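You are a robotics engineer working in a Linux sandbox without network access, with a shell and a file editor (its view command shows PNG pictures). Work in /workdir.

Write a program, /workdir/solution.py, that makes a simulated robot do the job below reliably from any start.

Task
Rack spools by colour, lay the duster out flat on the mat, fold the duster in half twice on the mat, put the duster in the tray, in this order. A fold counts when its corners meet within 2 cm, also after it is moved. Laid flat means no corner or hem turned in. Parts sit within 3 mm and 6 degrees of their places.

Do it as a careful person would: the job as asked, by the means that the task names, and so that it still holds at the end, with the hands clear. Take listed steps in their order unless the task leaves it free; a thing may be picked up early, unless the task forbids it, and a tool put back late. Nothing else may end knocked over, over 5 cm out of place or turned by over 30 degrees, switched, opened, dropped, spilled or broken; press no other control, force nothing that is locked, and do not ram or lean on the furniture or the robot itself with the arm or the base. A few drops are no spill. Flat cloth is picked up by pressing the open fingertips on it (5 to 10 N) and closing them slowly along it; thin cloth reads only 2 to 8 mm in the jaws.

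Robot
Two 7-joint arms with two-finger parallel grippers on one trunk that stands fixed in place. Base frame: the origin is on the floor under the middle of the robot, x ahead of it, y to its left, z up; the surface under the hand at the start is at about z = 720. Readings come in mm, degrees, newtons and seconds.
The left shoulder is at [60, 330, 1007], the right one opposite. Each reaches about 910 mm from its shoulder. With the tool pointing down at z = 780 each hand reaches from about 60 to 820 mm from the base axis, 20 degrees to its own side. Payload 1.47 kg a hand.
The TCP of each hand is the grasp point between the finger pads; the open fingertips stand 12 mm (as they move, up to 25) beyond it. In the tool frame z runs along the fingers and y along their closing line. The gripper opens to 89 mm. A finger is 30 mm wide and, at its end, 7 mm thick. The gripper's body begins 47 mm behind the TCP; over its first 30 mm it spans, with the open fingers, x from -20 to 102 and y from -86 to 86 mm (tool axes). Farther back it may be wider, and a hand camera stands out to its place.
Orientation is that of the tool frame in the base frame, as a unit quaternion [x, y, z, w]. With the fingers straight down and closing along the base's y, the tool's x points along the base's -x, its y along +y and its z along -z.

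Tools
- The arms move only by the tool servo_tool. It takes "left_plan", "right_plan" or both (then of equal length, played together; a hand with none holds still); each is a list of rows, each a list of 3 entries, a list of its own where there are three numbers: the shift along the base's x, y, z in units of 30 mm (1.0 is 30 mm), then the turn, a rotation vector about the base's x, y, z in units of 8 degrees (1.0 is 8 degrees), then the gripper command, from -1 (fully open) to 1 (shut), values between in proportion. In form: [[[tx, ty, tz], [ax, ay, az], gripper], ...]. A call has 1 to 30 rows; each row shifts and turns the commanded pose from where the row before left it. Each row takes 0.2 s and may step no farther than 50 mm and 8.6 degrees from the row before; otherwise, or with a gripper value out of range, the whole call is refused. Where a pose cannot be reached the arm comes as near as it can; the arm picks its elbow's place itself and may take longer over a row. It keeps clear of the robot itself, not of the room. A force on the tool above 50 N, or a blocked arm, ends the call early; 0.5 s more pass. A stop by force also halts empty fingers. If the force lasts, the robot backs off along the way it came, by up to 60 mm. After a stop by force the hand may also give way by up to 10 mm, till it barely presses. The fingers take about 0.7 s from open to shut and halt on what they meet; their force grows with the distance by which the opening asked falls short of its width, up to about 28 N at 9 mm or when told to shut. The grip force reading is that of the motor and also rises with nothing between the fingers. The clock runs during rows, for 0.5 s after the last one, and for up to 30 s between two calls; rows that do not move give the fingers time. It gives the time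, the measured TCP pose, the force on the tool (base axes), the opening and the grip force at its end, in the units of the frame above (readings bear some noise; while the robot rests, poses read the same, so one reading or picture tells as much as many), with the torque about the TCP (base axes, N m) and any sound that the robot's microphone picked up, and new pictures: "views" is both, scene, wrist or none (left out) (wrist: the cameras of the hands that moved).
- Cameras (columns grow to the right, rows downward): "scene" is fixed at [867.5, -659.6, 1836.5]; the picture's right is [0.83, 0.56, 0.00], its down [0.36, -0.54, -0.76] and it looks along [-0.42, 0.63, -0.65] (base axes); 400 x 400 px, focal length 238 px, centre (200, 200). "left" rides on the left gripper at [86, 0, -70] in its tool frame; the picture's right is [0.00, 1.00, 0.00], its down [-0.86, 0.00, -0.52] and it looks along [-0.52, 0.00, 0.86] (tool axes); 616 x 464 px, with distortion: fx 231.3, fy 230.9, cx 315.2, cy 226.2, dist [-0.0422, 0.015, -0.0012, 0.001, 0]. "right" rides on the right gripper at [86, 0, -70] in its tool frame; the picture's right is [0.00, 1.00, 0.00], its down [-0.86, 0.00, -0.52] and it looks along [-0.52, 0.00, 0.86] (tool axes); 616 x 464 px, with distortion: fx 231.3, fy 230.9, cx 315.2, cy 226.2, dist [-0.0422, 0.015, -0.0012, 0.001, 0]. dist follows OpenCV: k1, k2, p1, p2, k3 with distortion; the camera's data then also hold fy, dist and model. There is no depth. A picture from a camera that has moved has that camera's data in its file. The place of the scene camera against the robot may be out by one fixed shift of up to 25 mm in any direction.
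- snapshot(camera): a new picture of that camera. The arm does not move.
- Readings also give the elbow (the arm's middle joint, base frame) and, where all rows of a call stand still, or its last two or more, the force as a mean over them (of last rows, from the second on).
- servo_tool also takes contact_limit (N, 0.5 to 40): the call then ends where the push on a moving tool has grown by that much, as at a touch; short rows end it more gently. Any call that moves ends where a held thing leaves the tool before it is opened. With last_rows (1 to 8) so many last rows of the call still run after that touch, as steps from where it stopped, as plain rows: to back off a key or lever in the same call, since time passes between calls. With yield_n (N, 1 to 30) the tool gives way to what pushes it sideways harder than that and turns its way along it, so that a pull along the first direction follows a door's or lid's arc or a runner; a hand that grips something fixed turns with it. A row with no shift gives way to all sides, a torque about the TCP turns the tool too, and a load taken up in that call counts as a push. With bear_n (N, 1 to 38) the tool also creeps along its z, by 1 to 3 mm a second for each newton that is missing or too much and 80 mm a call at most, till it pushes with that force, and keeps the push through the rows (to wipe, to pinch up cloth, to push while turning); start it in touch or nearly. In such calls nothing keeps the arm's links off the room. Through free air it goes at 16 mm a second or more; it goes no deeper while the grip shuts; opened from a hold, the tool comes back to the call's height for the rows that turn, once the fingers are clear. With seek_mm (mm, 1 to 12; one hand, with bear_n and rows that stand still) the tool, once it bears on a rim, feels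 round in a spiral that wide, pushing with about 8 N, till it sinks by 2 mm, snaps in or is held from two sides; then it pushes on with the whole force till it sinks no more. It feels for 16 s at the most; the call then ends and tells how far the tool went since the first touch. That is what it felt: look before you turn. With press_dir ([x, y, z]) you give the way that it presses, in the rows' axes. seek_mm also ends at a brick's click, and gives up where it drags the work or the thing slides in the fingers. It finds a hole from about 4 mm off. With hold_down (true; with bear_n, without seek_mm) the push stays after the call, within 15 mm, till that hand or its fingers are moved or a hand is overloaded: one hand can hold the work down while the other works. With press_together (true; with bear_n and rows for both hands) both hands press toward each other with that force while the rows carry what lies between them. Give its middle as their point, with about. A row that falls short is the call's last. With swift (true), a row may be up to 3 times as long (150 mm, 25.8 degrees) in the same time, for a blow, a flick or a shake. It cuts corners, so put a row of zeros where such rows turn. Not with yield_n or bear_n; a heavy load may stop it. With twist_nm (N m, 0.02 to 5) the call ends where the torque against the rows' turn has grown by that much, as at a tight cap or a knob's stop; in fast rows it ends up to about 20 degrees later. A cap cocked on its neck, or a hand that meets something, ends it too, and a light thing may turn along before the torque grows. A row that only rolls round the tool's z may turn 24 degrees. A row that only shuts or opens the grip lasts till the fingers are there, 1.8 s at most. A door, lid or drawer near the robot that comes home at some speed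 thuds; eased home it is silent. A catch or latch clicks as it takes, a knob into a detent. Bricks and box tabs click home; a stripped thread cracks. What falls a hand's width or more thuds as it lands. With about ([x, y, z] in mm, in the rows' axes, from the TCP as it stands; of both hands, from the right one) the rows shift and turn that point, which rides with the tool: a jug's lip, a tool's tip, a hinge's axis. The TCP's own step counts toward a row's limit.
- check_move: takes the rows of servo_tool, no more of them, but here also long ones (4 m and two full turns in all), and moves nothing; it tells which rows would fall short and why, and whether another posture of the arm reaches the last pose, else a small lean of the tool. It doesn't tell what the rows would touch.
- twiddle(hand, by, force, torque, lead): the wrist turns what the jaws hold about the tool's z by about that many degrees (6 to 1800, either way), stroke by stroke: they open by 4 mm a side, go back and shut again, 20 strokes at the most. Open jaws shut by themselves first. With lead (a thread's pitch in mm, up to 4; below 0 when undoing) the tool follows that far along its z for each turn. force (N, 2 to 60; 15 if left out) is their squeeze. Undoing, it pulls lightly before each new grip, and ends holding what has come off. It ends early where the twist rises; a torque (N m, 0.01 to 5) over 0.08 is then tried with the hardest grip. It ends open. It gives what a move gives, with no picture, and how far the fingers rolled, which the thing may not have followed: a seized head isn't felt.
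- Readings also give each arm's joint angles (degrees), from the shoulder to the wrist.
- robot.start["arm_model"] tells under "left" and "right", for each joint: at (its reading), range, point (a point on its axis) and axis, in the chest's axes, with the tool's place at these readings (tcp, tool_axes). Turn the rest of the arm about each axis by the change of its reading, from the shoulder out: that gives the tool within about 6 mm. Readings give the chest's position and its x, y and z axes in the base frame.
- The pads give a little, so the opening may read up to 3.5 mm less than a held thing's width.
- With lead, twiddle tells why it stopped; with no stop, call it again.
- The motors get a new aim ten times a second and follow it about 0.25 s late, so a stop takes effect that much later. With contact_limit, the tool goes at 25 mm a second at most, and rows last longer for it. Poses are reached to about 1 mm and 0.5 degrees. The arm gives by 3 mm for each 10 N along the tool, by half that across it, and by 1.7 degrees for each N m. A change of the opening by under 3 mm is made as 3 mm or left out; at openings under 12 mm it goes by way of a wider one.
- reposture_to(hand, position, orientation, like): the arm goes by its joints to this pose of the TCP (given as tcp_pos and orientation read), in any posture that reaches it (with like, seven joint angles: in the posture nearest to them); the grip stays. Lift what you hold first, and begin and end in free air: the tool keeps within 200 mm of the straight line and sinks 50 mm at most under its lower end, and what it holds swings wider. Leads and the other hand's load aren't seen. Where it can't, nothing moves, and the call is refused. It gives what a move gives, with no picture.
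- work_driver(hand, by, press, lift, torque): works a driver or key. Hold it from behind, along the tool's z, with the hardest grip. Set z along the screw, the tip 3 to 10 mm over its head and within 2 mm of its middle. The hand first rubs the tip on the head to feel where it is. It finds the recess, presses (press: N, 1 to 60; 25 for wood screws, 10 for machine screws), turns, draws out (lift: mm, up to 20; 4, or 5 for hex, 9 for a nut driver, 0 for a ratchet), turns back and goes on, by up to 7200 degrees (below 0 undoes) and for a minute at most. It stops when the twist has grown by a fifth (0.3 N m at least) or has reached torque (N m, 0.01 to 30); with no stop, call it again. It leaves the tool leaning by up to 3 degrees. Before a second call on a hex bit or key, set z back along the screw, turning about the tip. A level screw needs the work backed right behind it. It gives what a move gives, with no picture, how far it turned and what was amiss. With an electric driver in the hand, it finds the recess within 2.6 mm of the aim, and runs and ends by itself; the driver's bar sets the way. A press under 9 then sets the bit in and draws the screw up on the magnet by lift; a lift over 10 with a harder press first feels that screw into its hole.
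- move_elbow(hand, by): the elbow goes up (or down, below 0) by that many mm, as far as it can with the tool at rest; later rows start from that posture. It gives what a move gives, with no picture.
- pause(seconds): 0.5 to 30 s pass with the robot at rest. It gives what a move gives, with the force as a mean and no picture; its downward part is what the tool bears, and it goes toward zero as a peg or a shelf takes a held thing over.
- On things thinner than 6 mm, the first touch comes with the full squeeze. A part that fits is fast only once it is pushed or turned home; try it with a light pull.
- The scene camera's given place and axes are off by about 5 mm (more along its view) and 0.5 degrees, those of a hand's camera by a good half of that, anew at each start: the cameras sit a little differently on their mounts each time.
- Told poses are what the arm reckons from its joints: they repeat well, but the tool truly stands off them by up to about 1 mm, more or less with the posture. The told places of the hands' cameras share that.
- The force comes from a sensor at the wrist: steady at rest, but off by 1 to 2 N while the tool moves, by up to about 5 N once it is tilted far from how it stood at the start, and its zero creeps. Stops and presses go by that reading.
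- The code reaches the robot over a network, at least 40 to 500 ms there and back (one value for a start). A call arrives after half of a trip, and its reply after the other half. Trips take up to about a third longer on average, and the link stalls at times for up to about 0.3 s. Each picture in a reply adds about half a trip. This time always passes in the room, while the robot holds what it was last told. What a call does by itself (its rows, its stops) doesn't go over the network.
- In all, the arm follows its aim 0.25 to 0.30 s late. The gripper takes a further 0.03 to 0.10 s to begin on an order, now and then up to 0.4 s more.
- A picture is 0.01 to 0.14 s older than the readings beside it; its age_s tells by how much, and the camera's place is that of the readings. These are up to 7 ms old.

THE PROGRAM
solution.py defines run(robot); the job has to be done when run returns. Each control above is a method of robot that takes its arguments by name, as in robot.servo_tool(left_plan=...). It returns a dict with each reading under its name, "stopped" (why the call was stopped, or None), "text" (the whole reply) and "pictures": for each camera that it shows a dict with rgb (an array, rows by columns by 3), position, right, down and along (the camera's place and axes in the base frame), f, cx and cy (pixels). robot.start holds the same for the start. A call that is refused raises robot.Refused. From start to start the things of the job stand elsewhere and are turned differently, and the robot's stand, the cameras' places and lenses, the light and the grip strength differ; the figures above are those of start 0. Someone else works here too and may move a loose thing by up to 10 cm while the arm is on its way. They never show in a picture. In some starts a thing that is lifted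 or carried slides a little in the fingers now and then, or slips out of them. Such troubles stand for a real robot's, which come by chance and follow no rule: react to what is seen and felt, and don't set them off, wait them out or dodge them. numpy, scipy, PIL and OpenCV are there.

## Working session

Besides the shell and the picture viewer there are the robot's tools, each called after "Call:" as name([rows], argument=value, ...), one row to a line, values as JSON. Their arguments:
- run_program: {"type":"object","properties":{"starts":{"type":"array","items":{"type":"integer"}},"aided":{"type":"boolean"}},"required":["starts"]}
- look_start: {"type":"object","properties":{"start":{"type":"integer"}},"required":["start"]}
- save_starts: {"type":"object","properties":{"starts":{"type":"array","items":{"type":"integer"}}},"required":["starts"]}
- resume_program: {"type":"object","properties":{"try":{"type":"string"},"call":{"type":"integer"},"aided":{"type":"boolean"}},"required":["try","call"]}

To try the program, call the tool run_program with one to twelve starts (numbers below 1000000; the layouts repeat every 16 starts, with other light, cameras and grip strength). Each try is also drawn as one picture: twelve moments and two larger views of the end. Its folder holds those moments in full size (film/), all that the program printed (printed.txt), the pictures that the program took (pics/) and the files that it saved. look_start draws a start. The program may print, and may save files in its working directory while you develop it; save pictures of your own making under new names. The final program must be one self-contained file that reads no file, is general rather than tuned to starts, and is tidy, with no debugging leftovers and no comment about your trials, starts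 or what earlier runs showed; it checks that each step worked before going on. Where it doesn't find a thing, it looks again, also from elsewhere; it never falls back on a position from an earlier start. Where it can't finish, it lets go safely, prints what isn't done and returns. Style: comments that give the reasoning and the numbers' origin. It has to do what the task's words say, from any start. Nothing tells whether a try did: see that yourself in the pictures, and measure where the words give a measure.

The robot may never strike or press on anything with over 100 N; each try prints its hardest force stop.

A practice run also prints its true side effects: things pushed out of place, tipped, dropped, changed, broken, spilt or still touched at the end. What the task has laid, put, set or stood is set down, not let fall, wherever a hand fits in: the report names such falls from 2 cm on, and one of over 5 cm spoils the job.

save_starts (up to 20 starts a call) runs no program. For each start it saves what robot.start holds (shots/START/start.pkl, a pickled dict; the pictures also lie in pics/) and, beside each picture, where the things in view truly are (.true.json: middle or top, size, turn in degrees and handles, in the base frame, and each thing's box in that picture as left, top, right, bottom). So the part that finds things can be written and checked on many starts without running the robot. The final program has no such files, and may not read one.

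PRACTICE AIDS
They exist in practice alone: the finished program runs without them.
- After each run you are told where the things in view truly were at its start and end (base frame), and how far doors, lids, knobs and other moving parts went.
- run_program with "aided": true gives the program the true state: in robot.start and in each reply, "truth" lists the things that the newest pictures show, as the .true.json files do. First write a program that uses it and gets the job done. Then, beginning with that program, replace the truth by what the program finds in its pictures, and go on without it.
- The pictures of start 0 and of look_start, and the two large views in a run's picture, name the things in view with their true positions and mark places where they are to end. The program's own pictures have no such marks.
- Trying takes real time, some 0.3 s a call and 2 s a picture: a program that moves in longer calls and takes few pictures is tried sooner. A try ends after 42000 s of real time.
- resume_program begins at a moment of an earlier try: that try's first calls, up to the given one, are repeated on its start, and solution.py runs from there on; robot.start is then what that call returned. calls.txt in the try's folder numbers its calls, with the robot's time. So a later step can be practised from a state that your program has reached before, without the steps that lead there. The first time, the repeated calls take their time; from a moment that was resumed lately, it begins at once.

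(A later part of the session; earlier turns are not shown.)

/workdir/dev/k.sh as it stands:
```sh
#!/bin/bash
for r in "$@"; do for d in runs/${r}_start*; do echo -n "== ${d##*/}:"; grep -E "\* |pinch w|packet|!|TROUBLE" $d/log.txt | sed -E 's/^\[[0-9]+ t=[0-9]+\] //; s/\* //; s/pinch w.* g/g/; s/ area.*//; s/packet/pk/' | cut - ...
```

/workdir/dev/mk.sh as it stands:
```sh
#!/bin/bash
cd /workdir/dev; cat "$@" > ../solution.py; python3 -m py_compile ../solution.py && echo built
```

```bash
cd /workdir; dev/k.sh 082 083 084
```

```text
== 082_start8:pk [138. 152.] fill 0.97; g2.8; pinched 15 top44 [[-7,11,6],[-4,9,5],[-2,-3,2],[0,0,0]]; left110 32 top138 [[-3,-1,15],[-4,2,9],[0,0,0],[23,-11,0]]; left0 35 top45 [[-5,8,3],[-3,6,2],[0,0,0],[26,-8,3]]; unpinched 37 top37 [[-5,9,5],[-2,7,5],[0,0,0],[27,-9,4]]; pk [146. 154.] fill 0.81; stroked 37 top35 [[-6,10,8],[-3,7,6],[0,0,0],[26,-9,4]]; pat 38 top35 [[-6,10,7],[-2,7,5],[0,0,0],[27,-9,4]]; pk [148. 155.] fill 0.83; 
== 083_start7:pk [137. 152.] fill 0.98; g6.3; pinched 10 top40 [[6,4,5],[8,5,2],[4,-1,1],[0,0,0]]; left110 73 top138 [[-13,8,19],[1,-2,11],[0,0,0],[-45,54,0]]; left0 65 top48 [[-7,9,4],[7,2,1],[0,0,0],[-49,35,0]]; unpinched 64 top33 [[-9,8,7],[5,-1,2],[0,0,0],[-50,32,0]]; pk [155. 179.] fill 0.77; 
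== 084_start0:pk [140. 152.] fill 0.98; g3.5; pinched 11 top48 [[-5,5,7],[-2,4,7],[-2,-4,1],[0,0,0]]; left110 17 top131 [[-16,-7,1],[-7,-7,3],[-6,-8,2],[0,0,0]]; left0 17 top36 [[-12,2,7],[-1,-4,9],[-1,-9,1],[0,0,0]]; unpinched 16 top31 [[-11,3,6],[-1,-3,10],[0,-8,1],[0,0,0]]; pk [146. 159.] fill 0.88; stroked 16 top30 [[-11,2,6],[-1,-4,10],[0,-9,1],[0,0,0]]; pat 16 top29 [[-11,3,6],[-1,-3,10],[0,-8,1],[0,0,0]]; pk [146. 158.] fill 0.89; 
```

```bash
cd /workdir && sed -n 155,200p src/d_spool.py; sed -n 366,395p src/d_spool.py
```

```text
    """Puts each spool on the peg of its colour, with the right hand."""

    def __init__(self, arms, mat):
        self.arms, self.mat = arms, V(*mat[:2])
        self.field = self.mat + V(55, -240), (275, 420)
        self.loose, self.racked, self.pegs, self.views, self.maybe = [], [], [], [], []
        self.home = None

    def survey(self, shift=(0, 0)):
        """Looks from both sides of the field, so that every spool shows its thread at least once."""
        self.views = [look_from(self.arms, {R: (*(self.mat + V(dx, dy) + shift), 1050, yaw)})[0] for dx, dy, yaw in ((-50, -280, -90), (40, -380, -270))]
        discs = [find_discs(view, *self.field) for view in self.views]
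        # A top at the rack's height is 18 mm nearer and so looks 1.3 mm wider than one over the table.
        tops = [[view.on_plane(view.pixels(c), (DISC_Z if radius > SPOOL_R + 0.85 else self.floor(c, False)) + SPOOL_H)[0]
                 for c, radius in find_flanges(view, *self.field, TABLE_Z + SPOOL_H)] for view in self.views]
        row = even_row([c for seen in discs for c, _ in seen] + [c - V(0, 0, SPOOL_H) for c in sum(tops, []) if c[2] > DISC_Z + SPOOL_H - 5])
        if len(row) == len(self.pegs):
            self.pegs = [(c, colour) for c, (_, colour) in zip(row, self.pegs)]
        elif len(row) > len(self.pegs) and not self.racked:
            self.pegs = [(c, None) for c in row]
        elif row:
            step = row[1] - row[0]
            self.pegs = [(row[0] + step * np.round((c - row[0]) @ step / (step @ step)), colour) for c, colour in self.pegs]
        spools, paints = [], []
        for view, seen, here in zip(self.views, discs, tops):
            seen = [(d, colour) for d, colour in seen if self.on_peg(d + V(0, 0, SPOOL_H))]
            # The white disc with its peg looks like a spool's top too.
            here = [c for c in here if self.on_peg(c) or all(norm(view.pixels(c) - view.pixels(d)) > 8 for d, _ in seen)]
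            if here:
                white = np.median([colour_at(view, ring(c, (10, 16))) for c in here], axis=0)
                paints += [(c, tone(colour, white)) for c, colour in seen]
                spools += [(c, None if (colour := thread_colour(view, c, here)) is None else tone(colour, white)) for c in here]
        self.pegs = [(c, merge([(c, colour)] + paints, 12)[0][1] if colour is None else colour) for c, colour in self.pegs]
        spools = merge(spools, 12)
        self.racked = [c for c, _ in spools if self.on_peg(c)]
        self.loose = [s for s in spools if not self.on_peg(s[0])]
        say(f"survey loose {len(self.loose)} racked {len(self.racked)} pegs {len(self.pegs)} row {len(row)}")  # dev

    def floor(self, p, rack=True):
        """The height of what a spool would rest on at this place."""
        if rack and any(norm(c[:2] - p[:2]) < 38 for c, _ in self.pegs):
            return DISC_Z
        return MAT_Z if max(abs(p[:2] - self.mat)) < 180 else TABLE_Z

    def on_peg(self, top):
        return any(norm(top - c - V(0, 0, SPOOL_H)) < 7 for c, _ in self.pegs)
    def rack_all(self):
        """True once a survey shows a spool on every peg. Each round of trouble starts from a new survey, from a new place."""
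        fruitless = 0
        for attempt in range(16):
            try:
                self.survey(direction(137 * attempt) * 45 * (attempt > 1))
                pairs = self.pairs()
                if self.pegs and not self.free_pegs() and not self.loose:
                    return True
                if not pairs and (lying := self.fallen()):
                    self.stand_up(*lying)
                elif not pairs and (fruitless := fruitless + 1) > 3:
                    break
                while pairs:
                    top, peg = pairs.pop(max(range(len(pairs)), key=lambda i: self.ease(*pairs[i])))
                    disc = self.sight(peg)
                    self.put(disc, self.take(top, disc))
            except Trouble as trouble:
                say("trouble " + str(trouble), [R])  # dev
                self.clear_hand()
        return False

    def clear_hand(self):
        """After trouble: a spool that is still held goes back to where it came from."""
        try:
            if self.holding():
                self.set_down(*self.home)
        except Trouble:
            pass
        self.release()
```

```bash
cd /workdir && ls && wc -l src/* && cat mk.sh && cat src/a_core.py
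```

```text
__pycache__
dev
mk.sh
pics
runs
shots
solution.py
src
start0
   51 src/_res.py
  198 src/a_core.py
  158 src/b_see.py
  127 src/c_bench.py
  443 src/c_cloth.py
  395 src/d_spool.py
   14 src/r1.py
   24 src/r2.py
   20 src/r3.py
   30 src/r4.py
   24 src/r5.py
   28 src/r6.py
   72 src/z_dev.py
 1584 total
#!/bin/bash
cd /workdir/src; cat a_core.py b_see.py $(ls c_*.py d_*.py e_*.py 2>/dev/null) z_dev.py "$@" > ../solution.py; python3 -m py_compile ../solution.py && echo built
from itertools import combinations, product

import numpy as np
import cv2
from scipy.optimize import least_squares, linear_sum_assignment
from scipy.spatial.transform import Rotation as Rot

L, R = HANDS = ("left", "right")
SIDE = {L: 1.0, R: -1.0}
OTHER = {L: R, R: L}
SHOULDER = {L: np.array([60.0, 330.0, 1007.0]), R: np.array([60.0, -330.0, 1007.0])}
DOWN = Rot.from_quat([0, 1, 0, 0])
OPEN = 89.0
TABLE_Z = 720.0
MAT_Z = 723.0
SQUARE = np.array([[-1.0, -1.0], [1.0, -1.0], [1.0, 1.0], [-1.0, 1.0]])


class Trouble(Exception):
    """A step did not work out; the caller lets go, looks again and decides anew."""


def V(*a):
    return np.array(a, float)


def norm(v):
    return float(np.linalg.norm(v))


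def unit(v):
    return np.asarray(v, float) / (norm(v) + 1e-12)


def perp(v):
    return V(-v[1], v[0])


def heading(v):
    return float(np.degrees(np.arctan2(v[1], v[0])))


def direction(deg):
    return V(np.cos(np.radians(deg)), np.sin(np.radians(deg)))


def wrap(deg):
    return (deg + 180) % 360 - 180


def attitude(yaw, lean=(0, 0)):
    """Tool orientation. yaw: the heading the hand camera looks to. lean: the way (xy) and degrees the fingertips swing out."""
    return Rot.from_rotvec([lean[1], -lean[0], 0], degrees=True) * Rot.from_euler("z", yaw, degrees=True) * DOWN


def azimuth(h, p):
    return heading(np.asarray(p[:2]) - SHOULDER[h][:2])


def wind(h, yaw, p):
    """The yaw's value within the one turn that the last joint allows; its stop lies where the camera faces the shoulder."""
    return azimuth(h, p) + (yaw - azimuth(h, p)) % 360 - (0 if h == L else 360)


def yaw_room(h, yaw, p):
    """Degrees left between this (wound) yaw and the last joint's nearer stop."""
    rel = (yaw - azimuth(h, p)) * SIDE[h]
    return min(rel, 360 - rel) - 5


def stretch_of(h, p, lean):
    """Shoulder to wrist, mm. The wrist lies 247 mm up the tool and 76 mm toward the shoulder; 648 is the arm's full stretch."""
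    z = attitude(0, lean).apply([0, 0, 1])
    w = np.asarray(p, float) - 247 * z - SHOULDER[h]
    return norm(w - 76 * unit(w - (w @ z) * z))


def lean_for(h, p, along=None, base=(0, 0), limit=628):
    """The least outward lean (only along the given line, if any) that brings p within reach."""
    out = unit(np.asarray(p[:2], float) - SHOULDER[h][:2])
    if along is not None:
        out = along * np.sign(along @ out)
    for a in range(0, 81, 2):
        lean = base + out * a
        if stretch_of(h, p, lean) <= limit:
            break
    return lean


def tip_length(w):
    """How far the fingertips stand beyond the TCP; the linkage swings them forward as they shut."""
    return float(np.interp(w, [0, 36, 50, 70, 84, 89], [26, 25, 23.5, 19.7, 15, 12]))


def tips_at(xy, z, yaw, lean, w):
    """The aim that puts the middle of the fingertips over xy and their lowest edge at z."""
    ax = attitude(yaw, lean).as_matrix()
    tip = ax[:, 2] * tip_length(w)
    low = abs(ax[2, 0]) * 15 + abs(ax[2, 1]) * (w / 2 + 7)
    return dict(p=V(xy[0] - tip[0], xy[1] - tip[1], z + low - tip[2]), yaw=yaw, lean=V(*lean), w=w)


class Arms:
    """Moves the hands through lists of aims, and keeps the newest readings and pictures."""

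    def __init__(self, robot):
        self.robot = robot
        self.last = robot.pause(seconds=0.5)
        self.pictures = dict(robot.start["pictures"])
        self.mount = {h: np.zeros(6) for h in HANDS}
        self.asked = {h: 0.0 if self.gap(h) < 12 else self.gap(h) for h in HANDS}

    def view(self, h):
        return View(self.pictures[h], self.mount[h])

    def pos(self, h):
        return V(*self.last[h + "_tcp_pos"])

    def rot(self, h):
        return Rot.from_quat(self.last[h + "_orientation"])

    def gap(self, h):
        return self.last[h + "_grip_width"]

    def force(self, h):
        return V(*self.last[h + "_ft_force"])

    def tips(self, h):
        return self.pos(h) + self.rot(h).apply([0, 0, tip_length(self.gap(h))])

    def yaw_lean(self, h):
        z = self.rot(h).apply([0, 0, 1])
        lean = unit(z[:2]) * np.degrees(np.arccos(np.clip(-z[2], -1, 1)))
        yaw = heading((attitude(0, lean) * DOWN.inv()).inv().apply(self.rot(h).apply([-1, 0, 0])))
        by_joint = azimuth(h, self.pos(h)) + (180 + self.last[h + "_joint angles"][6]) * SIDE[h]
        return by_joint + wrap(yaw - by_joint), lean

    def call(self, name, **kw):
        reply = getattr(self.robot, name)(**kw)
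        self.pictures.update(reply.get("pictures") or {})
        if name not in ("snapshot", "check_move"):
            self.last = reply
        return reply

    def rows(self, legs, step, turn):
        """A leg maps hands to aims: p (place), z (height), d (shift), yaw, lean, w (opening); "rows" and "step" slow it."""
        hands = [h for h in HANDS if any(h in leg for leg in legs)]
        now = {h: np.r_[self.pos(h), self.yaw_lean(h)[0], self.yaw_lean(h)[1], self.asked[h]] for h in hands}
        rows = {h: [] for h in hands}
        for leg in legs:
            goal, n = {}, leg.get("rows", 1)
            for h in hands:
                g, aim = now[h].copy(), leg.get(h, {})
                g[:3] = aim.get("p", g[:3]) + aim.get("d", 0)
                g[2], g[3], g[4:6], g[6] = aim.get("z", g[2]), aim.get("yaw", g[3]), aim.get("lean", g[4:6]), aim.get("w", g[6])
                e = g - now[h]
                n = max(n, int(np.ceil(norm(e[:3]) / leg.get("step", step))), int(np.ceil((abs(e[3]) + norm(e[4:6])) / turn)))
                goal[h] = g
            for h in hands:
                path = np.linspace(now[h], goal[h], n + 1)
                for a, b in zip(path, path[1:]):
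                    spin = (attitude(b[3], b[4:6]) * attitude(a[3], a[4:6]).inv()).as_rotvec(degrees=True)
                    rows[h].append([((b - a)[:3] / 30).tolist(), (spin / 8).tolist(), float(np.clip(1 - 2 * b[6] / OPEN, -1, 1))])
            now = goal
        return rows

    def move(self, *legs, step=40.0, turn=8.0, views="none", may_stop=False, **options):
        """Plays the legs. A stop or a pose out of reach raises Trouble, unless a stop is what the move is for."""
        rows = self.rows(legs, step, turn)
        total = len(next(iter(rows.values())))
        for i in range(0, total, 30):
            plan = {h + "_plan": rows[h][i:i + 30] for h in rows}
            reply = self.call("servo_tool", views=views if i + 30 >= total else "none", **plan, **options)
            short = "out of reach" in reply["text"]
            for h in rows:
                self.asked[h] = (1 - plan[h + "_plan"][-1][2]) * OPEN / 2
                if (short or reply["stopped"]) and abs(self.asked[h] - self.gap(h)) > 8 and self.asked[h] > 0:
                    self.asked[h] = self.gap(h) if self.gap(h) > 12 else 0.0
            if short or (reply["stopped"] and not may_stop):
                raise Trouble(reply["stopped"] or "out of reach")
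            if reply["stopped"]:
                break
        return reply

    def travel(self, *legs, **options):
        """A quick move through free air; the still row at its end stops it from cutting the corner."""
        return self.move(*legs, {h: {} for h in HANDS if any(h in leg for leg in legs)}, step=100, turn=22, swift=True, **options)

    def tidy(self, h):
        """In high, free air: brings an elbow that has drifted aside back up, as it would run the first joint into its stop at far reach."""
        joints = self.last[h + "_joint angles"]
        if abs(joints[2]) > 60:
            like = [-SIDE[h] * azimuth(h, self.pos(h)), 10, 0, 100, 0, 75, joints[6]]
            try:
                self.call("reposture_to", hand=h, position=self.pos(h).tolist(), orientation=self.rot(h).as_quat().tolist(), like=like)
            except self.robot.Refused:
                pass
            log("   tidy", h, joints, self.last[h + "_joint angles"])  # dev
```

```bash
cd /workdir && sed -n 1,420p src/c_cloth.py
```

```text
# The duster's hems, long and short, as the cameras see them when it lies flat.
HEMS = np.array([291.0, 273.0])


class Duster:
    def __init__(self, arms, mat):
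        self.arms, self.mat = arms, V(*mat[:2])
        self.tray = None

    def held(self, h):
        return self.arms.asked[h] == 0 and 1.5 < self.arms.gap(h) < 14

    def rise(self, *hands):
        arms = self.arms
        low = [h for h in hands if arms.pos(h)[2] < 825]
        if low:
            arms.move({h: dict(z=835, lean=lean_for(h, V(*arms.pos(h)[:2], 835), base=arms.yaw_lean(h)[1], limit=638)) for h in low})

    def survey(self, tag=""):
        self.rise(L, R)
        views = look_from(self.arms, {h: (*(self.mat + V(-45, 130 * SIDE[h])), 1070, 25 * SIDE[h]) for h in HANDS})
        o = Outline(views, self.mat)
        say_cloth("LOOK " + tag, o)  # dev
        return o

    def pinch_aim(self, h, xy, z, yaw, w):
        """Both fingertips must bear, so the hand leans only square to their closing line."""
        return tips_at(xy, z, yaw, lean_for(h, V(*xy, 750), along=direction(yaw), limit=634), w)

    def can_pinch(self, h, xy, yaw, w):
        """Within reach, with the camera off the table and no finger on the tray's rim."""
        aim = self.pinch_aim(h, xy, MAT_Z, yaw, w)
        fingers = from_tray(self.tray, [xy + direction(yaw) * a + direction(yaw + 90) * b for a in (-15, 15) for b in (-w / 2 - 8, 0, w / 2 + 8)])
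        return (yaw_room(h, yaw, xy) > 5 and -40 < aim["lean"] @ direction(yaw) < 19 and (fingers.max() < 102 or fingers.min() > 118)
                and all(stretch_of(h, aim["p"] + V(0, 0, up), aim["lean"]) < 644 for up in (0, 60)))

    def nip(self, spots, w):
        """spots: hand -> (xy, yaw). Presses the open fingertips on the cloth and shuts them slowly. Gives the hands that caught none."""
        arms = self.arms
        def aims(height):
            return {h: self.pinch_aim(h, xy, MAT_Z + height, yaw, w) for h, (xy, yaw) in spots.items()}
        still = {h: {} for h in spots}
        if any(arms.pos(h)[2] > 800 for h in spots):
            arms.travel(aims(85))
        else:
            arms.move({h: dict(d=V(0, 0, 15)) for h in spots}, {h: dict(w=w) for h in spots}, may_stop=True)
        arms.move(aims(26), aims(2) | {"step": 8})
        for _ in range(3):
            arms.move(still | {"rows": 3}, bear_n=7)
            arms.move(still, {h: dict(w=min(arms.asked[h], 18)) for h in spots} | {"rows": 3}, {h: dict(w=0) for h in spots}, bear_n=7, may_stop=True)
            if all(arms.gap(h) < 14 for h in spots):
                break
        say(f"pinch w{w}", spots)  # dev
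        return [h for h in spots if not self.held(h)]

    def pinch(self, h, xy, yaw, w, onward):
        """After a miss, tries again a little farther in and wider."""
        for k in range(3):
            if not self.nip({h: (xy + onward * k, yaw)}, min(w + 5 * k, 84)):
                return
        raise Trouble("the fingers found no cloth")

    def carry(self, *legs, **options):
        hands = [h for h in HANDS if any(h in leg for leg in legs) and self.held(h)]
        self.arms.move(*legs, **options)
        if any(self.arms.gap(h) < 0.8 for h in hands):
            raise Trouble("the duster slipped")

    def hold_at(self, h, xy, height, yaw):
        """The aim for shut fingertips at this height over the mat, leaning only as far as the reach needs."""
        lean = lean_for(h, V(*xy, MAT_Z + height + 26))
        return dict(tips_at(xy, MAT_Z + height, yaw, lean, 0))

    def let_go(self, *hands):
        self.arms.move({h: dict(w=40) for h in hands}, {h: {} for h in hands}, {h: dict(d=V(0, 0, 40)) for h in hands} | {"step": 15}, may_stop=True)
        self.rise(*hands)

    @staticmethod
    def arc(length):
        """(run, height) points that lay a hanging length down so that its end trails and nothing piles up."""
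        return [(length * (np.sin(a) + 0.06 * a), 5 + length * np.cos(a) * (1 - 0.25 * np.sin(2 * a))) for a in np.radians(np.arange(0, 91, 15))]

    def tauten(self, most, back):
        """Draws the hands apart until the cloth pulls, then gives some slack again."""
        arms = self.arms
        u = unit((arms.tips(L) - arms.tips(R)) * [1, 1, 0])
        self.carry({h: dict(d=u * SIDE[h] * most / 2) for h in HANDS} | {"step": 2.5}, contact_limit=2.5, may_stop=True)
        say("taut", HANDS)  # dev
        self.carry({h: dict(d=-u * SIDE[h] * back / 2) for h in HANDS})
        return norm((arms.tips(L) - arms.tips(R))[:2])

    def glance(self, h, tag=""):
        """The outline as one hand sees it while the other keeps hold."""
        self.rise(h)
        p = V(*(self.mat + V(-70, 70 * SIDE[h])), 1030)
        self.arms.travel({h: dict(p=p, yaw=0, lean=lean_for(h, p), w=OPEN)}, {h: {}, "rows": 2}, views="wrist")
        self.arms.tidy(h)
        o = Outline([self.arms.view(h)], self.mat)
        say_cloth(tag, o)  # dev
        return o

    def drag(self, strokes, force=3.0):
        """strokes: hand -> (from, to, yaw). Shut fingertips press lightly and take the top layer along; they slip once it is taut."""
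        def aim(h, end, height):
            a, b, yaw = strokes[h]
            far = max((a, b), key=lambda q: norm(q - SHOULDER[h][:2]))
            return tips_at((a, b)[end], MAT_Z + height, yaw, lean_for(h, V(*far, 750), limit=632), 0)
        self.arms.travel({h: aim(h, 0, 90) for h in strokes})
        self.arms.move({h: aim(h, 0, 25) for h in strokes}, {h: aim(h, 0, 2) for h in strokes} | {"step": 8})
        self.arms.move({h: {} for h in strokes} | {"rows": 3}, bear_n=force)
        self.arms.move({h: dict(d=V(*(s[1] - s[0]), 0)) for h, s in strokes.items()}, step=5, bear_n=force, contact_limit=15, may_stop=True)
        say("drag", strokes)  # dev
        self.arms.move({h: dict(d=V(0, 0, 90)) for h in strokes})

    def park(self, h):
        self.rise(h)
        p = V(self.mat[0] - 120, SIDE[h] * max(SIDE[h] * self.mat[1] + 400, 250), 1000)
        self.arms.travel({h: dict(p=p, yaw=90 * SIDE[h], lean=(0, 0), w=OPEN)})
        self.arms.tidy(h)

    def search(self):
        """Finds the duster anywhere on the bench, and gives its outline from straight above."""
        self.park(R)
        self.rise(L)
        for place in ((-60, 180), (-60, -50), (-60, 400), (80, 120)):
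            try:
                o = Outline([look_down(self.arms, self.mat + place, 1100)], self.mat, TABLE_Z + 2)
                for back, z in ((0, 930), (40, 1030), (80, 1110))[int(o.area > 30000):]:
                    o = Outline([look_down(self.arms, o.centre - V(0, back), z)], self.mat, TABLE_Z + 2)
                    if o.whole:
                        break
                say_cloth("found", o)  # dev
                return o
            except Trouble:
                pass
        raise Trouble("the duster is not in sight")

    def corner_yaw(self, tip, inward):
        """The left hand's best yaw for a pinch that closes across this corner; None if it can't get there."""
        spot = tip + inward * 21
        yaws = (wind(L, heading(inward) + off, spot) for off in (0, 12, -12, 24, -24))
        return next((yaw for yaw in yaws if self.can_pinch(L, spot, yaw, 50)), None)

    def draw_out(self, tip, inward):
        """Slides a corner clear of the heap, so that the pinch takes no other layer with it. Gives the corner anew."""
        end = tip - inward * 45
        if from_tray(self.tray, end) < 135 or not all(end - self.mat > (-215, -160)) or end[0] > self.mat[0] + 200:
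            return tip, inward
        self.drag({L: (tip + inward * 14, end, self.corner_yaw(tip, inward))})
        o = Outline([look_down(self.arms, tip, 930)], self.mat, TABLE_Z + 2)
        tip = o.sharpen(max(o.rim, key=lambda c: -c @ inward - 0.3 * norm(c - end)))
        return tip, o.wedge(tip, 26)[0]

    def shake(self, hands, *ways):
        """Shakes out the folds that lock each other in the hanging cloth: quick jerks, then swings at its own pace of 0.8 s."""
        jerks, swings = (70, -140, 140, -140, 140, -140, 70), (70, -70, -70, 70) * 3
        steps = [way * s for way in ways for s in jerks] + [ways[0] * s for s in swings]
        self.carry(*[{h: dict(d=V(*d, 0)) for h in hands} for d in steps], step=149, swift=True)
        self.carry({h: {} for h in hands} | {"rows": 8})

    def trail(self, tip, inward):
        """Hangs the duster from the left hand by one tip and trails it over the mat; gives the far tip, which then is a corner."""
        arms, mat = self.arms, self.mat
        spot, yaw = tip + inward * 21, self.corner_yaw(tip, inward)
        if yaw is None:
            raise Trouble("the hand can't get at a corner")
        self.pinch(L, spot, yaw, 40, inward * 6)
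        hang = V(470, mat[1] + 20)
        lean = lean_for(L, V(*hang + (70, -70), MAT_Z + 456))
        self.carry({L: self.hold_at(L, spot, 50, yaw), "step": 20}, {L: self.hold_at(L, spot * 0.6 + hang * 0.4, 300, yaw)},
                   {L: tips_at(hang, MAT_Z + 430, 270, lean, 0)})
        self.shake([L], V(1, 0), V(0, 1))
        start = mat + V(-70, -100)
        self.carry({L: self.hold_at(L, start, 400, 270)}, *[{L: self.hold_at(L, start + V(0, run), height, 270)} for run, height in self.arc(350)], step=30)
        o = self.glance(R, "trail")
        held = arms.tips(L)[:2]
        tip = max(o.polygon, key=lambda c: norm(c - held) - 0.3 * max(o.wedge(c, 25)[1], 100))
        say(f"tip {tip.round()} angle {o.wedge(tip)[1]:.0f} length {norm(tip - held):.0f}")  # dev
        return tip, o.wedge(tip)[0]

    def double(self, o, least):
        """Takes two opposite corners, draws them apart and lays the duster down as a triangle; the left hand keeps hold."""
        arms, mat = self.arms, self.mat
        tip, inward = o.best_corner(lambda c: 500 * (self.corner_yaw(c, o.wedge(c, 26)[0]) is None))
        say(f"corner {tip.round()} out {heading(-inward):.0f}")  # dev
        if self.corner_yaw(tip, inward) is not None:
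            tip, inward = self.draw_out(tip, inward)
        for k in range(3):
            tip, inward = self.trail(tip, inward)
            if norm(tip - arms.tips(L)[:2]) > 310 - 25 * k:
                break
            self.let_go(L)
            self.park(R)
        else:
            raise Trouble("the duster stays bunched")
        spot = tip + inward * 22
        self.pinch(R, spot, wind(R, heading(-inward), spot), 56, inward * 8)
        span = norm((arms.tips(L) - arms.tips(R))[:2]) - 15

        def both(x, height):
            return {h: self.hold_at(h, mat + V(x, 35 + SIDE[h] * span / 2), height, {L: 270, R: -90}[h]) for h in HANDS}
        self.carry({h: dict(d=V(0, -SIDE[h] * 7, 40)) for h in HANDS} | {"step": 20}, both(min(520 - mat[0], 0), 250), step=30)
        span = self.tauten(max(400 - span, 20), 25)
        say(f"span {span + 25:.0f}")  # dev
        self.shake(HANDS, V(1, 0))
        self.carry(both(80, 240), *[both(80 - run, height) for run, height in self.arc(195)], step=30)
        if span + 25 < least:
            raise Trouble("the hands do not hold two corners")
        self.let_go(R)

    def take_apex(self):
        """Two corners lie at the triangle's apex: swings the upper one aside about the held corner and pinches it. Gives the yaw."""
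        first = self.glance(R, "triangle")
        apex = first.rim[np.argmax(first.rim[:, 0])]
        hem = unit(apex - self.arms.tips(L)[:2])
        spot = apex - hem * 90 - perp(hem) * 45
        for k in range(3):
            self.drag({R: (spot, spot + perp(hem) * (60 if k == 0 else 45), 0)})
            o = self.glance(R, "drawn")
            tip = o.sharpen(o.rim[np.argmax(o.rim @ (perp(hem) + 0.5 * hem))])
            clear = np.linalg.norm(first.rim - tip, axis=1).min()
            say(f"advance {clear:.0f}")  # dev
            if clear > 50 - 12 * k:
                inward = o.wedge(tip)[0]
                yaw = wind(R, heading(-perp(inward)), tip + inward * 41)
                self.pinch(R, tip + inward * 41, yaw, 48, inward * 4)
                return yaw
        raise Trouble("the upper corner does not come free")

    def spread(self, right_yaw):
        """Lifts the duster by the two neighbouring corners that the hands hold, and lays it out away from the robot."""
        arms, mat = self.arms, self.mat
        grip, edge = arms.tips(L)[:2], (arms.tips(L) - arms.tips(R))[:2]
        span, turn = norm(edge) - 10, 87 - heading(edge)

        def both(xy, height, part, up):
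            across = direction(87 - turn * (1 - part))
            at = {L: xy, R: xy - across * span}
            base = {L: -perp(across) * min(60 * up, np.degrees(np.arcsin(np.clip((xy[0] - 215) / 273, 0, 1)))), R: across * 45 * up}
            yaws = {L: 270 + turn * part, R: right_yaw + turn * part + 45 * up}
            z = {L: MAT_Z + height, R: MAT_Z + height - 25 * up}
            return {h: tips_at(at[h], z[h], yaws[h], lean_for(h, V(*at[h], z[h] + 26), base=base[h]), 0) for h in HANDS}
        hang, start = V(510, mat[1] + 146), mat + V(-157, 146)
        self.carry(both(grip, 60, 0, 0.1) | {"step": 20}, both((grip + hang) / 2, 200, 0.5, 0.6), both(hang, 320, 1, 1), step=30)
        span = self.tauten(max(280 - span, 20), 10)
        self.shake(HANDS, V(1, 0))
        arms.call("snapshot", camera="scene"); say_cloth("hanging")  # dev
        self.carry(both(start, 290, 1, 1), {h: {} for h in HANDS} | {"rows": 4})
        legs = []
        for run, height in ((0, 262), (22, 225), (80, 190), (150, 155), (215, 112), (265, 62), (295, 15)):
            up = height / 270
            legs.append(both(start + V(run, 0), height, 1, up) | {R: both(start + V(run * 0.92, 0), max(height, 50), 1, up)[R]})
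        self.carry(*legs, step=30)
        self.carry({L: dict(z=arms.pos(L)[2] - 12), R: dict(d=V(-22, 22, -45)), "step": 9})
        self.unpinch({L: V(0, 0, 0), R: V(36, -36, 0)}, 5)

    def open_up(self, o, least):
        self.double(o, least)
        self.spread(self.take_apex())

    def unpinch(self, shifts, force):
        """Opens the fingers while they press down, so that they draw the pinched ridge flat again. shifts: hand -> its way meanwhile."""
        arms = self.arms
        arms.move({h: {} for h in shifts} | {"rows": 3}, bear_n=force)
        say("bear", shifts)  # dev
        arms.move({h: dict(w=36, d=d * 0.35 + V(0, 0, -2.2)) for h, d in shifts.items()} | {"rows": 4},
                  {h: dict(w=50, d=d * 0.65 + V(0, 0, -2.3)) for h, d in shifts.items()} | {"rows": 3, "step": 6}, may_stop=True)
        say("unpinch", shifts)  # dev
        arms.move({h: dict(d=V(0, 0, 90)) for h in shifts}, may_stop=True)

    def smooth(self):
        """Strokes the corners outward until the duster lies flat in the mat's middle. Gives its corners."""
        done = []
        for k in range(8):
            o = self.survey(f"smooth {k}")
            q, gaps, dents = o.frame()
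            sides = np.linalg.norm(q - np.roll(q, -1, 0), axis=1)
            hems = HEMS if sides[0] + sides[2] > sides[1] + sides[3] else HEMS[::-1]
            home = self.mat + V(0, 20) + SQUARE * (hems / 2 + 2)
            off = home.mean(0) - o.centre
            placed = max(abs(q - self.mat).max(0)) < 178 and norm(off) < 25 and off[1] < 18
            fault = max(gaps.max() - 2, dents.max(), (np.tile(hems, 2) - sides).max() / 2)
            say(f"sides {sides.round()} gaps {gaps.round()} dents {dents.round()} off {off.round()} fault {fault:.1f}")  # dev
            if placed and fault < min(4 + 0.5 * k, 5):
                return q
            if o.area < 0.6 * HEMS.prod() or k == 7:
                break
            tips = o.corners()
            if (norm(off) > 35 or (not placed and fault < 12)) and set(done[-2:]) != {(0, 3), (1, 2)}:
                pair, moves = next(p for p in ((0, 3), (1, 2))[::1 if off[0] < 0 else -1] if [p] != done[-1:]), home - tips
            else:
                turn = heading(V(np.sum(SQUARE * hems * tips), np.sum((SQUARE * hems)[:, ::-1] * (-1, 1) * tips)))
                axes = np.array([direction(turn), direction(turn + 90)])
                moves = (np.maximum(hems / 2 + 4 - SQUARE * ((tips - tips.mean(0)) @ axes.T), 0) * SQUARE) @ axes
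                pair = max(((0, 2), (1, 3)), key=lambda p: sum(norm(moves[i]) for i in p) * (0.5 if [p] == done[-1:] else 1))
            say(f"pair {pair}")  # dev
            done.append(pair)
            spots = {i: tips[i] + o.wedge(tips[i], 26)[0] * 15 for i in pair}
            self.drag_both([(spots[i], self.mat + np.clip(spots[i] + moves[i] - self.mat, -170, 170)) for i in pair])
        raise Trouble("the duster does not come flat")

    def drag_both(self, strokes):
        right, left = sorted(strokes, key=lambda s: s[0][1])
        if min(norm(left[end] - right[end]) for end in (0, 1)) < 180:
            raise Trouble("the hands have no room side by side")
        self.drag({h: (a, b, azimuth(h, a) + SIDE[h] * 25) for h, (a, b) in ((L, left), (R, right))})

    def sweep_off(self, h, way):
        """Lets go of a crease and slides off it, so that the fingers take no cloth up with them."""
        self.arms.move({h: dict(w=30)}, {h: {}}, {h: dict(d=V(*(way * 35), 0))}, {h: dict(d=V(0, 0, 80))}, step=15, may_stop=True)

    def take_middles(self, q):
        """Pinches the middles of the side hems. A miss may have dragged the hem, so that hand looks again. Gives the hands' yaws."""
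        missed, yaw = HANDS, {}
        for k in range(3):
            spots = {}
            for h in missed:
                near, far = (q if k == 0 else self.glance(h, "missed").corners())[[3, 2] if h == L else [0, 1]]
                across = perp(unit(q[1] - q[0] + q[2] - q[3]))
                xy = (near + far) / 2 - across * SIDE[h] * 14
                yaw[h] = wind(h, heading(across), xy)
                spots[h] = xy, yaw[h]
            missed = self.nip(spots, 56 + 3 * k)
            if not missed:
                return yaw
        raise Trouble("the fingers do not catch a hem")

    def fold_once(self, q):
        arms = self.arms
        yaw = self.take_middles(q)
        half = norm(q[1] - q[0] + q[2] - q[3]) / 4 + 2.5
        span = norm((arms.tips(L) - arms.tips(R))[:2])
        self.carry({h: dict(d=V(0, 0, half - 28)) for h in HANDS}, step=20)

        def both(run, height):
            return {h: self.hold_at(h, self.mat + V(run - 170, 33 + SIDE[h] * span / 2), height, wind(h, 90, self.mat)) for h in HANDS}
        angles = np.radians(np.arange(15, 91, 15))
        self.carry(both(0, half - 13), *[both((half - 23) * np.sin(a) + 25 * a, 8 + (half - 23) * np.cos(a)) for a in angles], step=20)
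        self.sweep_off(R, V(1, 0))
        o = self.glance(R, "fold 1")
        q = o.corners()
        depth = np.ptp(o.rim[abs(o.rim[:, 1] - q[0][1] - 45) < 25] @ perp(unit(q[3] - q[0])))
        say(f"width {norm(q[3] - q[0]):.0f} depth {depth:.0f} right {norm(q[1] - q[0]):.0f}")  # dev
        if abs(norm(q[3] - q[0]) + 2 * depth - HEMS.sum()) > 30:
            raise Trouble("the first fold is askew")
        return q[0], q[3]

    def fold_again(self, right, left):
        arms = self.arms
        v = unit(left - right)
        u = -perp(v)
        grip, yaw = arms.tips(L)[:2], arms.yaw_lean(L)[0]
        radius = (grip - (left + right) / 2) @ v + 5
        turn = []
        for deg in range(15, 181, 15):
            c, s = direction(deg)
            xy = grip + v * radius * (c - 1) + u * (5 * deg / 180 - radius * s * np.cos(np.radians(25)))
            turn.append({L: self.hold_at(L, xy, 8 + radius * s * np.sin(np.radians(25)), yaw + deg)})
        self.park(R)
        self.carry(*turn, step=20, turn=6)
        self.sweep_off(L, u)

    def packet(self, xy):
        """Looks at the twice folded duster about this spot. Gives its outline, if that still is a quarter of the whole."""
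        self.rise(L)
        o = Outline([look_down(self.arms, xy, 950)], self.mat, MAT_Z + 4)
        if norm(o.centre - xy) > 45:
            o = Outline([look_down(self.arms, o.centre, 950)], self.mat, MAT_Z + 4)
        size = sorted(cv2.minAreaRect(o.rim.astype(np.float32))[1])
        say_cloth(f"packet {np.round(size)} fill {o.area / np.prod(size):.2f}", o)  # dev
        if max(size - HEMS[::-1] / 2) > 20 or not 0.86 < o.area / (HEMS.prod() / 4) < 1.14:
            raise Trouble("the duster is not folded in four")
        return o

    def pat(self, xy, yaw):
        """Presses a tip down that the pinch has left curled up."""
        self.arms.travel({L: self.pinch_aim(L, xy, MAT_Z + 70, yaw, 0)})
        self.arms.move({L: self.pinch_aim(L, xy, MAT_Z + 10, yaw, 0)}, step=10)
        self.arms.move({L: {}, "rows": 8}, bear_n=8)
        self.arms.move({L: dict(d=V(0, 0, 90))})

    def stow(self):
        arms = self.arms
        xy = self.mat + V(-80, -35)
        for _ in range(4):
            self.tray = find_tray(arms, self.mat)
            o = self.packet(xy)
            if from_tray(self.tray, o.rim).max() < 106:
                return
            q = o.corners()
            way = unit(q[2] - q[0])
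            spot = q[2] - way * 22
            yaw = wind(L, heading(-way), spot)
            if not self.can_pinch(L, spot, yaw, 84):
                break
            self.pinch(L, spot, yaw, 84, -way * 2)
            path = unit(self.tray[:2] - o.centre)
            goal = self.tray[:2] + unit(path + 0.2 * way) * (norm(q[2] - q[0]) / 2 - 22)
            run = norm(goal - spot)
            try:
                self.carry(*[{L: self.pinch_aim(L, goal + (spot - goal) * min(left / run, 1), MAT_Z + height, yaw, 0)}
                             for left, height in ((run - 20, 45), (70, 45), (20, 22), (0, 5))], step=15)
                xy = self.tray[:2]
                self.unpinch({L: V(0, 0, 0)}, 3)
            except Trouble:
                xy = arms.tips(L)[:2] - path * 80
                self.let_go(L)
        raise Trouble("the duster does not go into the tray")

    def put_aside(self):
        """After trouble: lowers what the hands still hold onto the mat, and lets go."""
        arms = self.arms
        high = [h for h in HANDS if self.held(h) and arms.tips(h)[2] > MAT_Z + 25]
        try:
            if high:
                arms.move({h: self.hold_at(h, self.mat + V(-50, 20 + 120 * SIDE[h]), 15, arms.yaw_lean(h)[0]) for h in high}, step=20, may_stop=True)
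        except Trouble:
            pass
```

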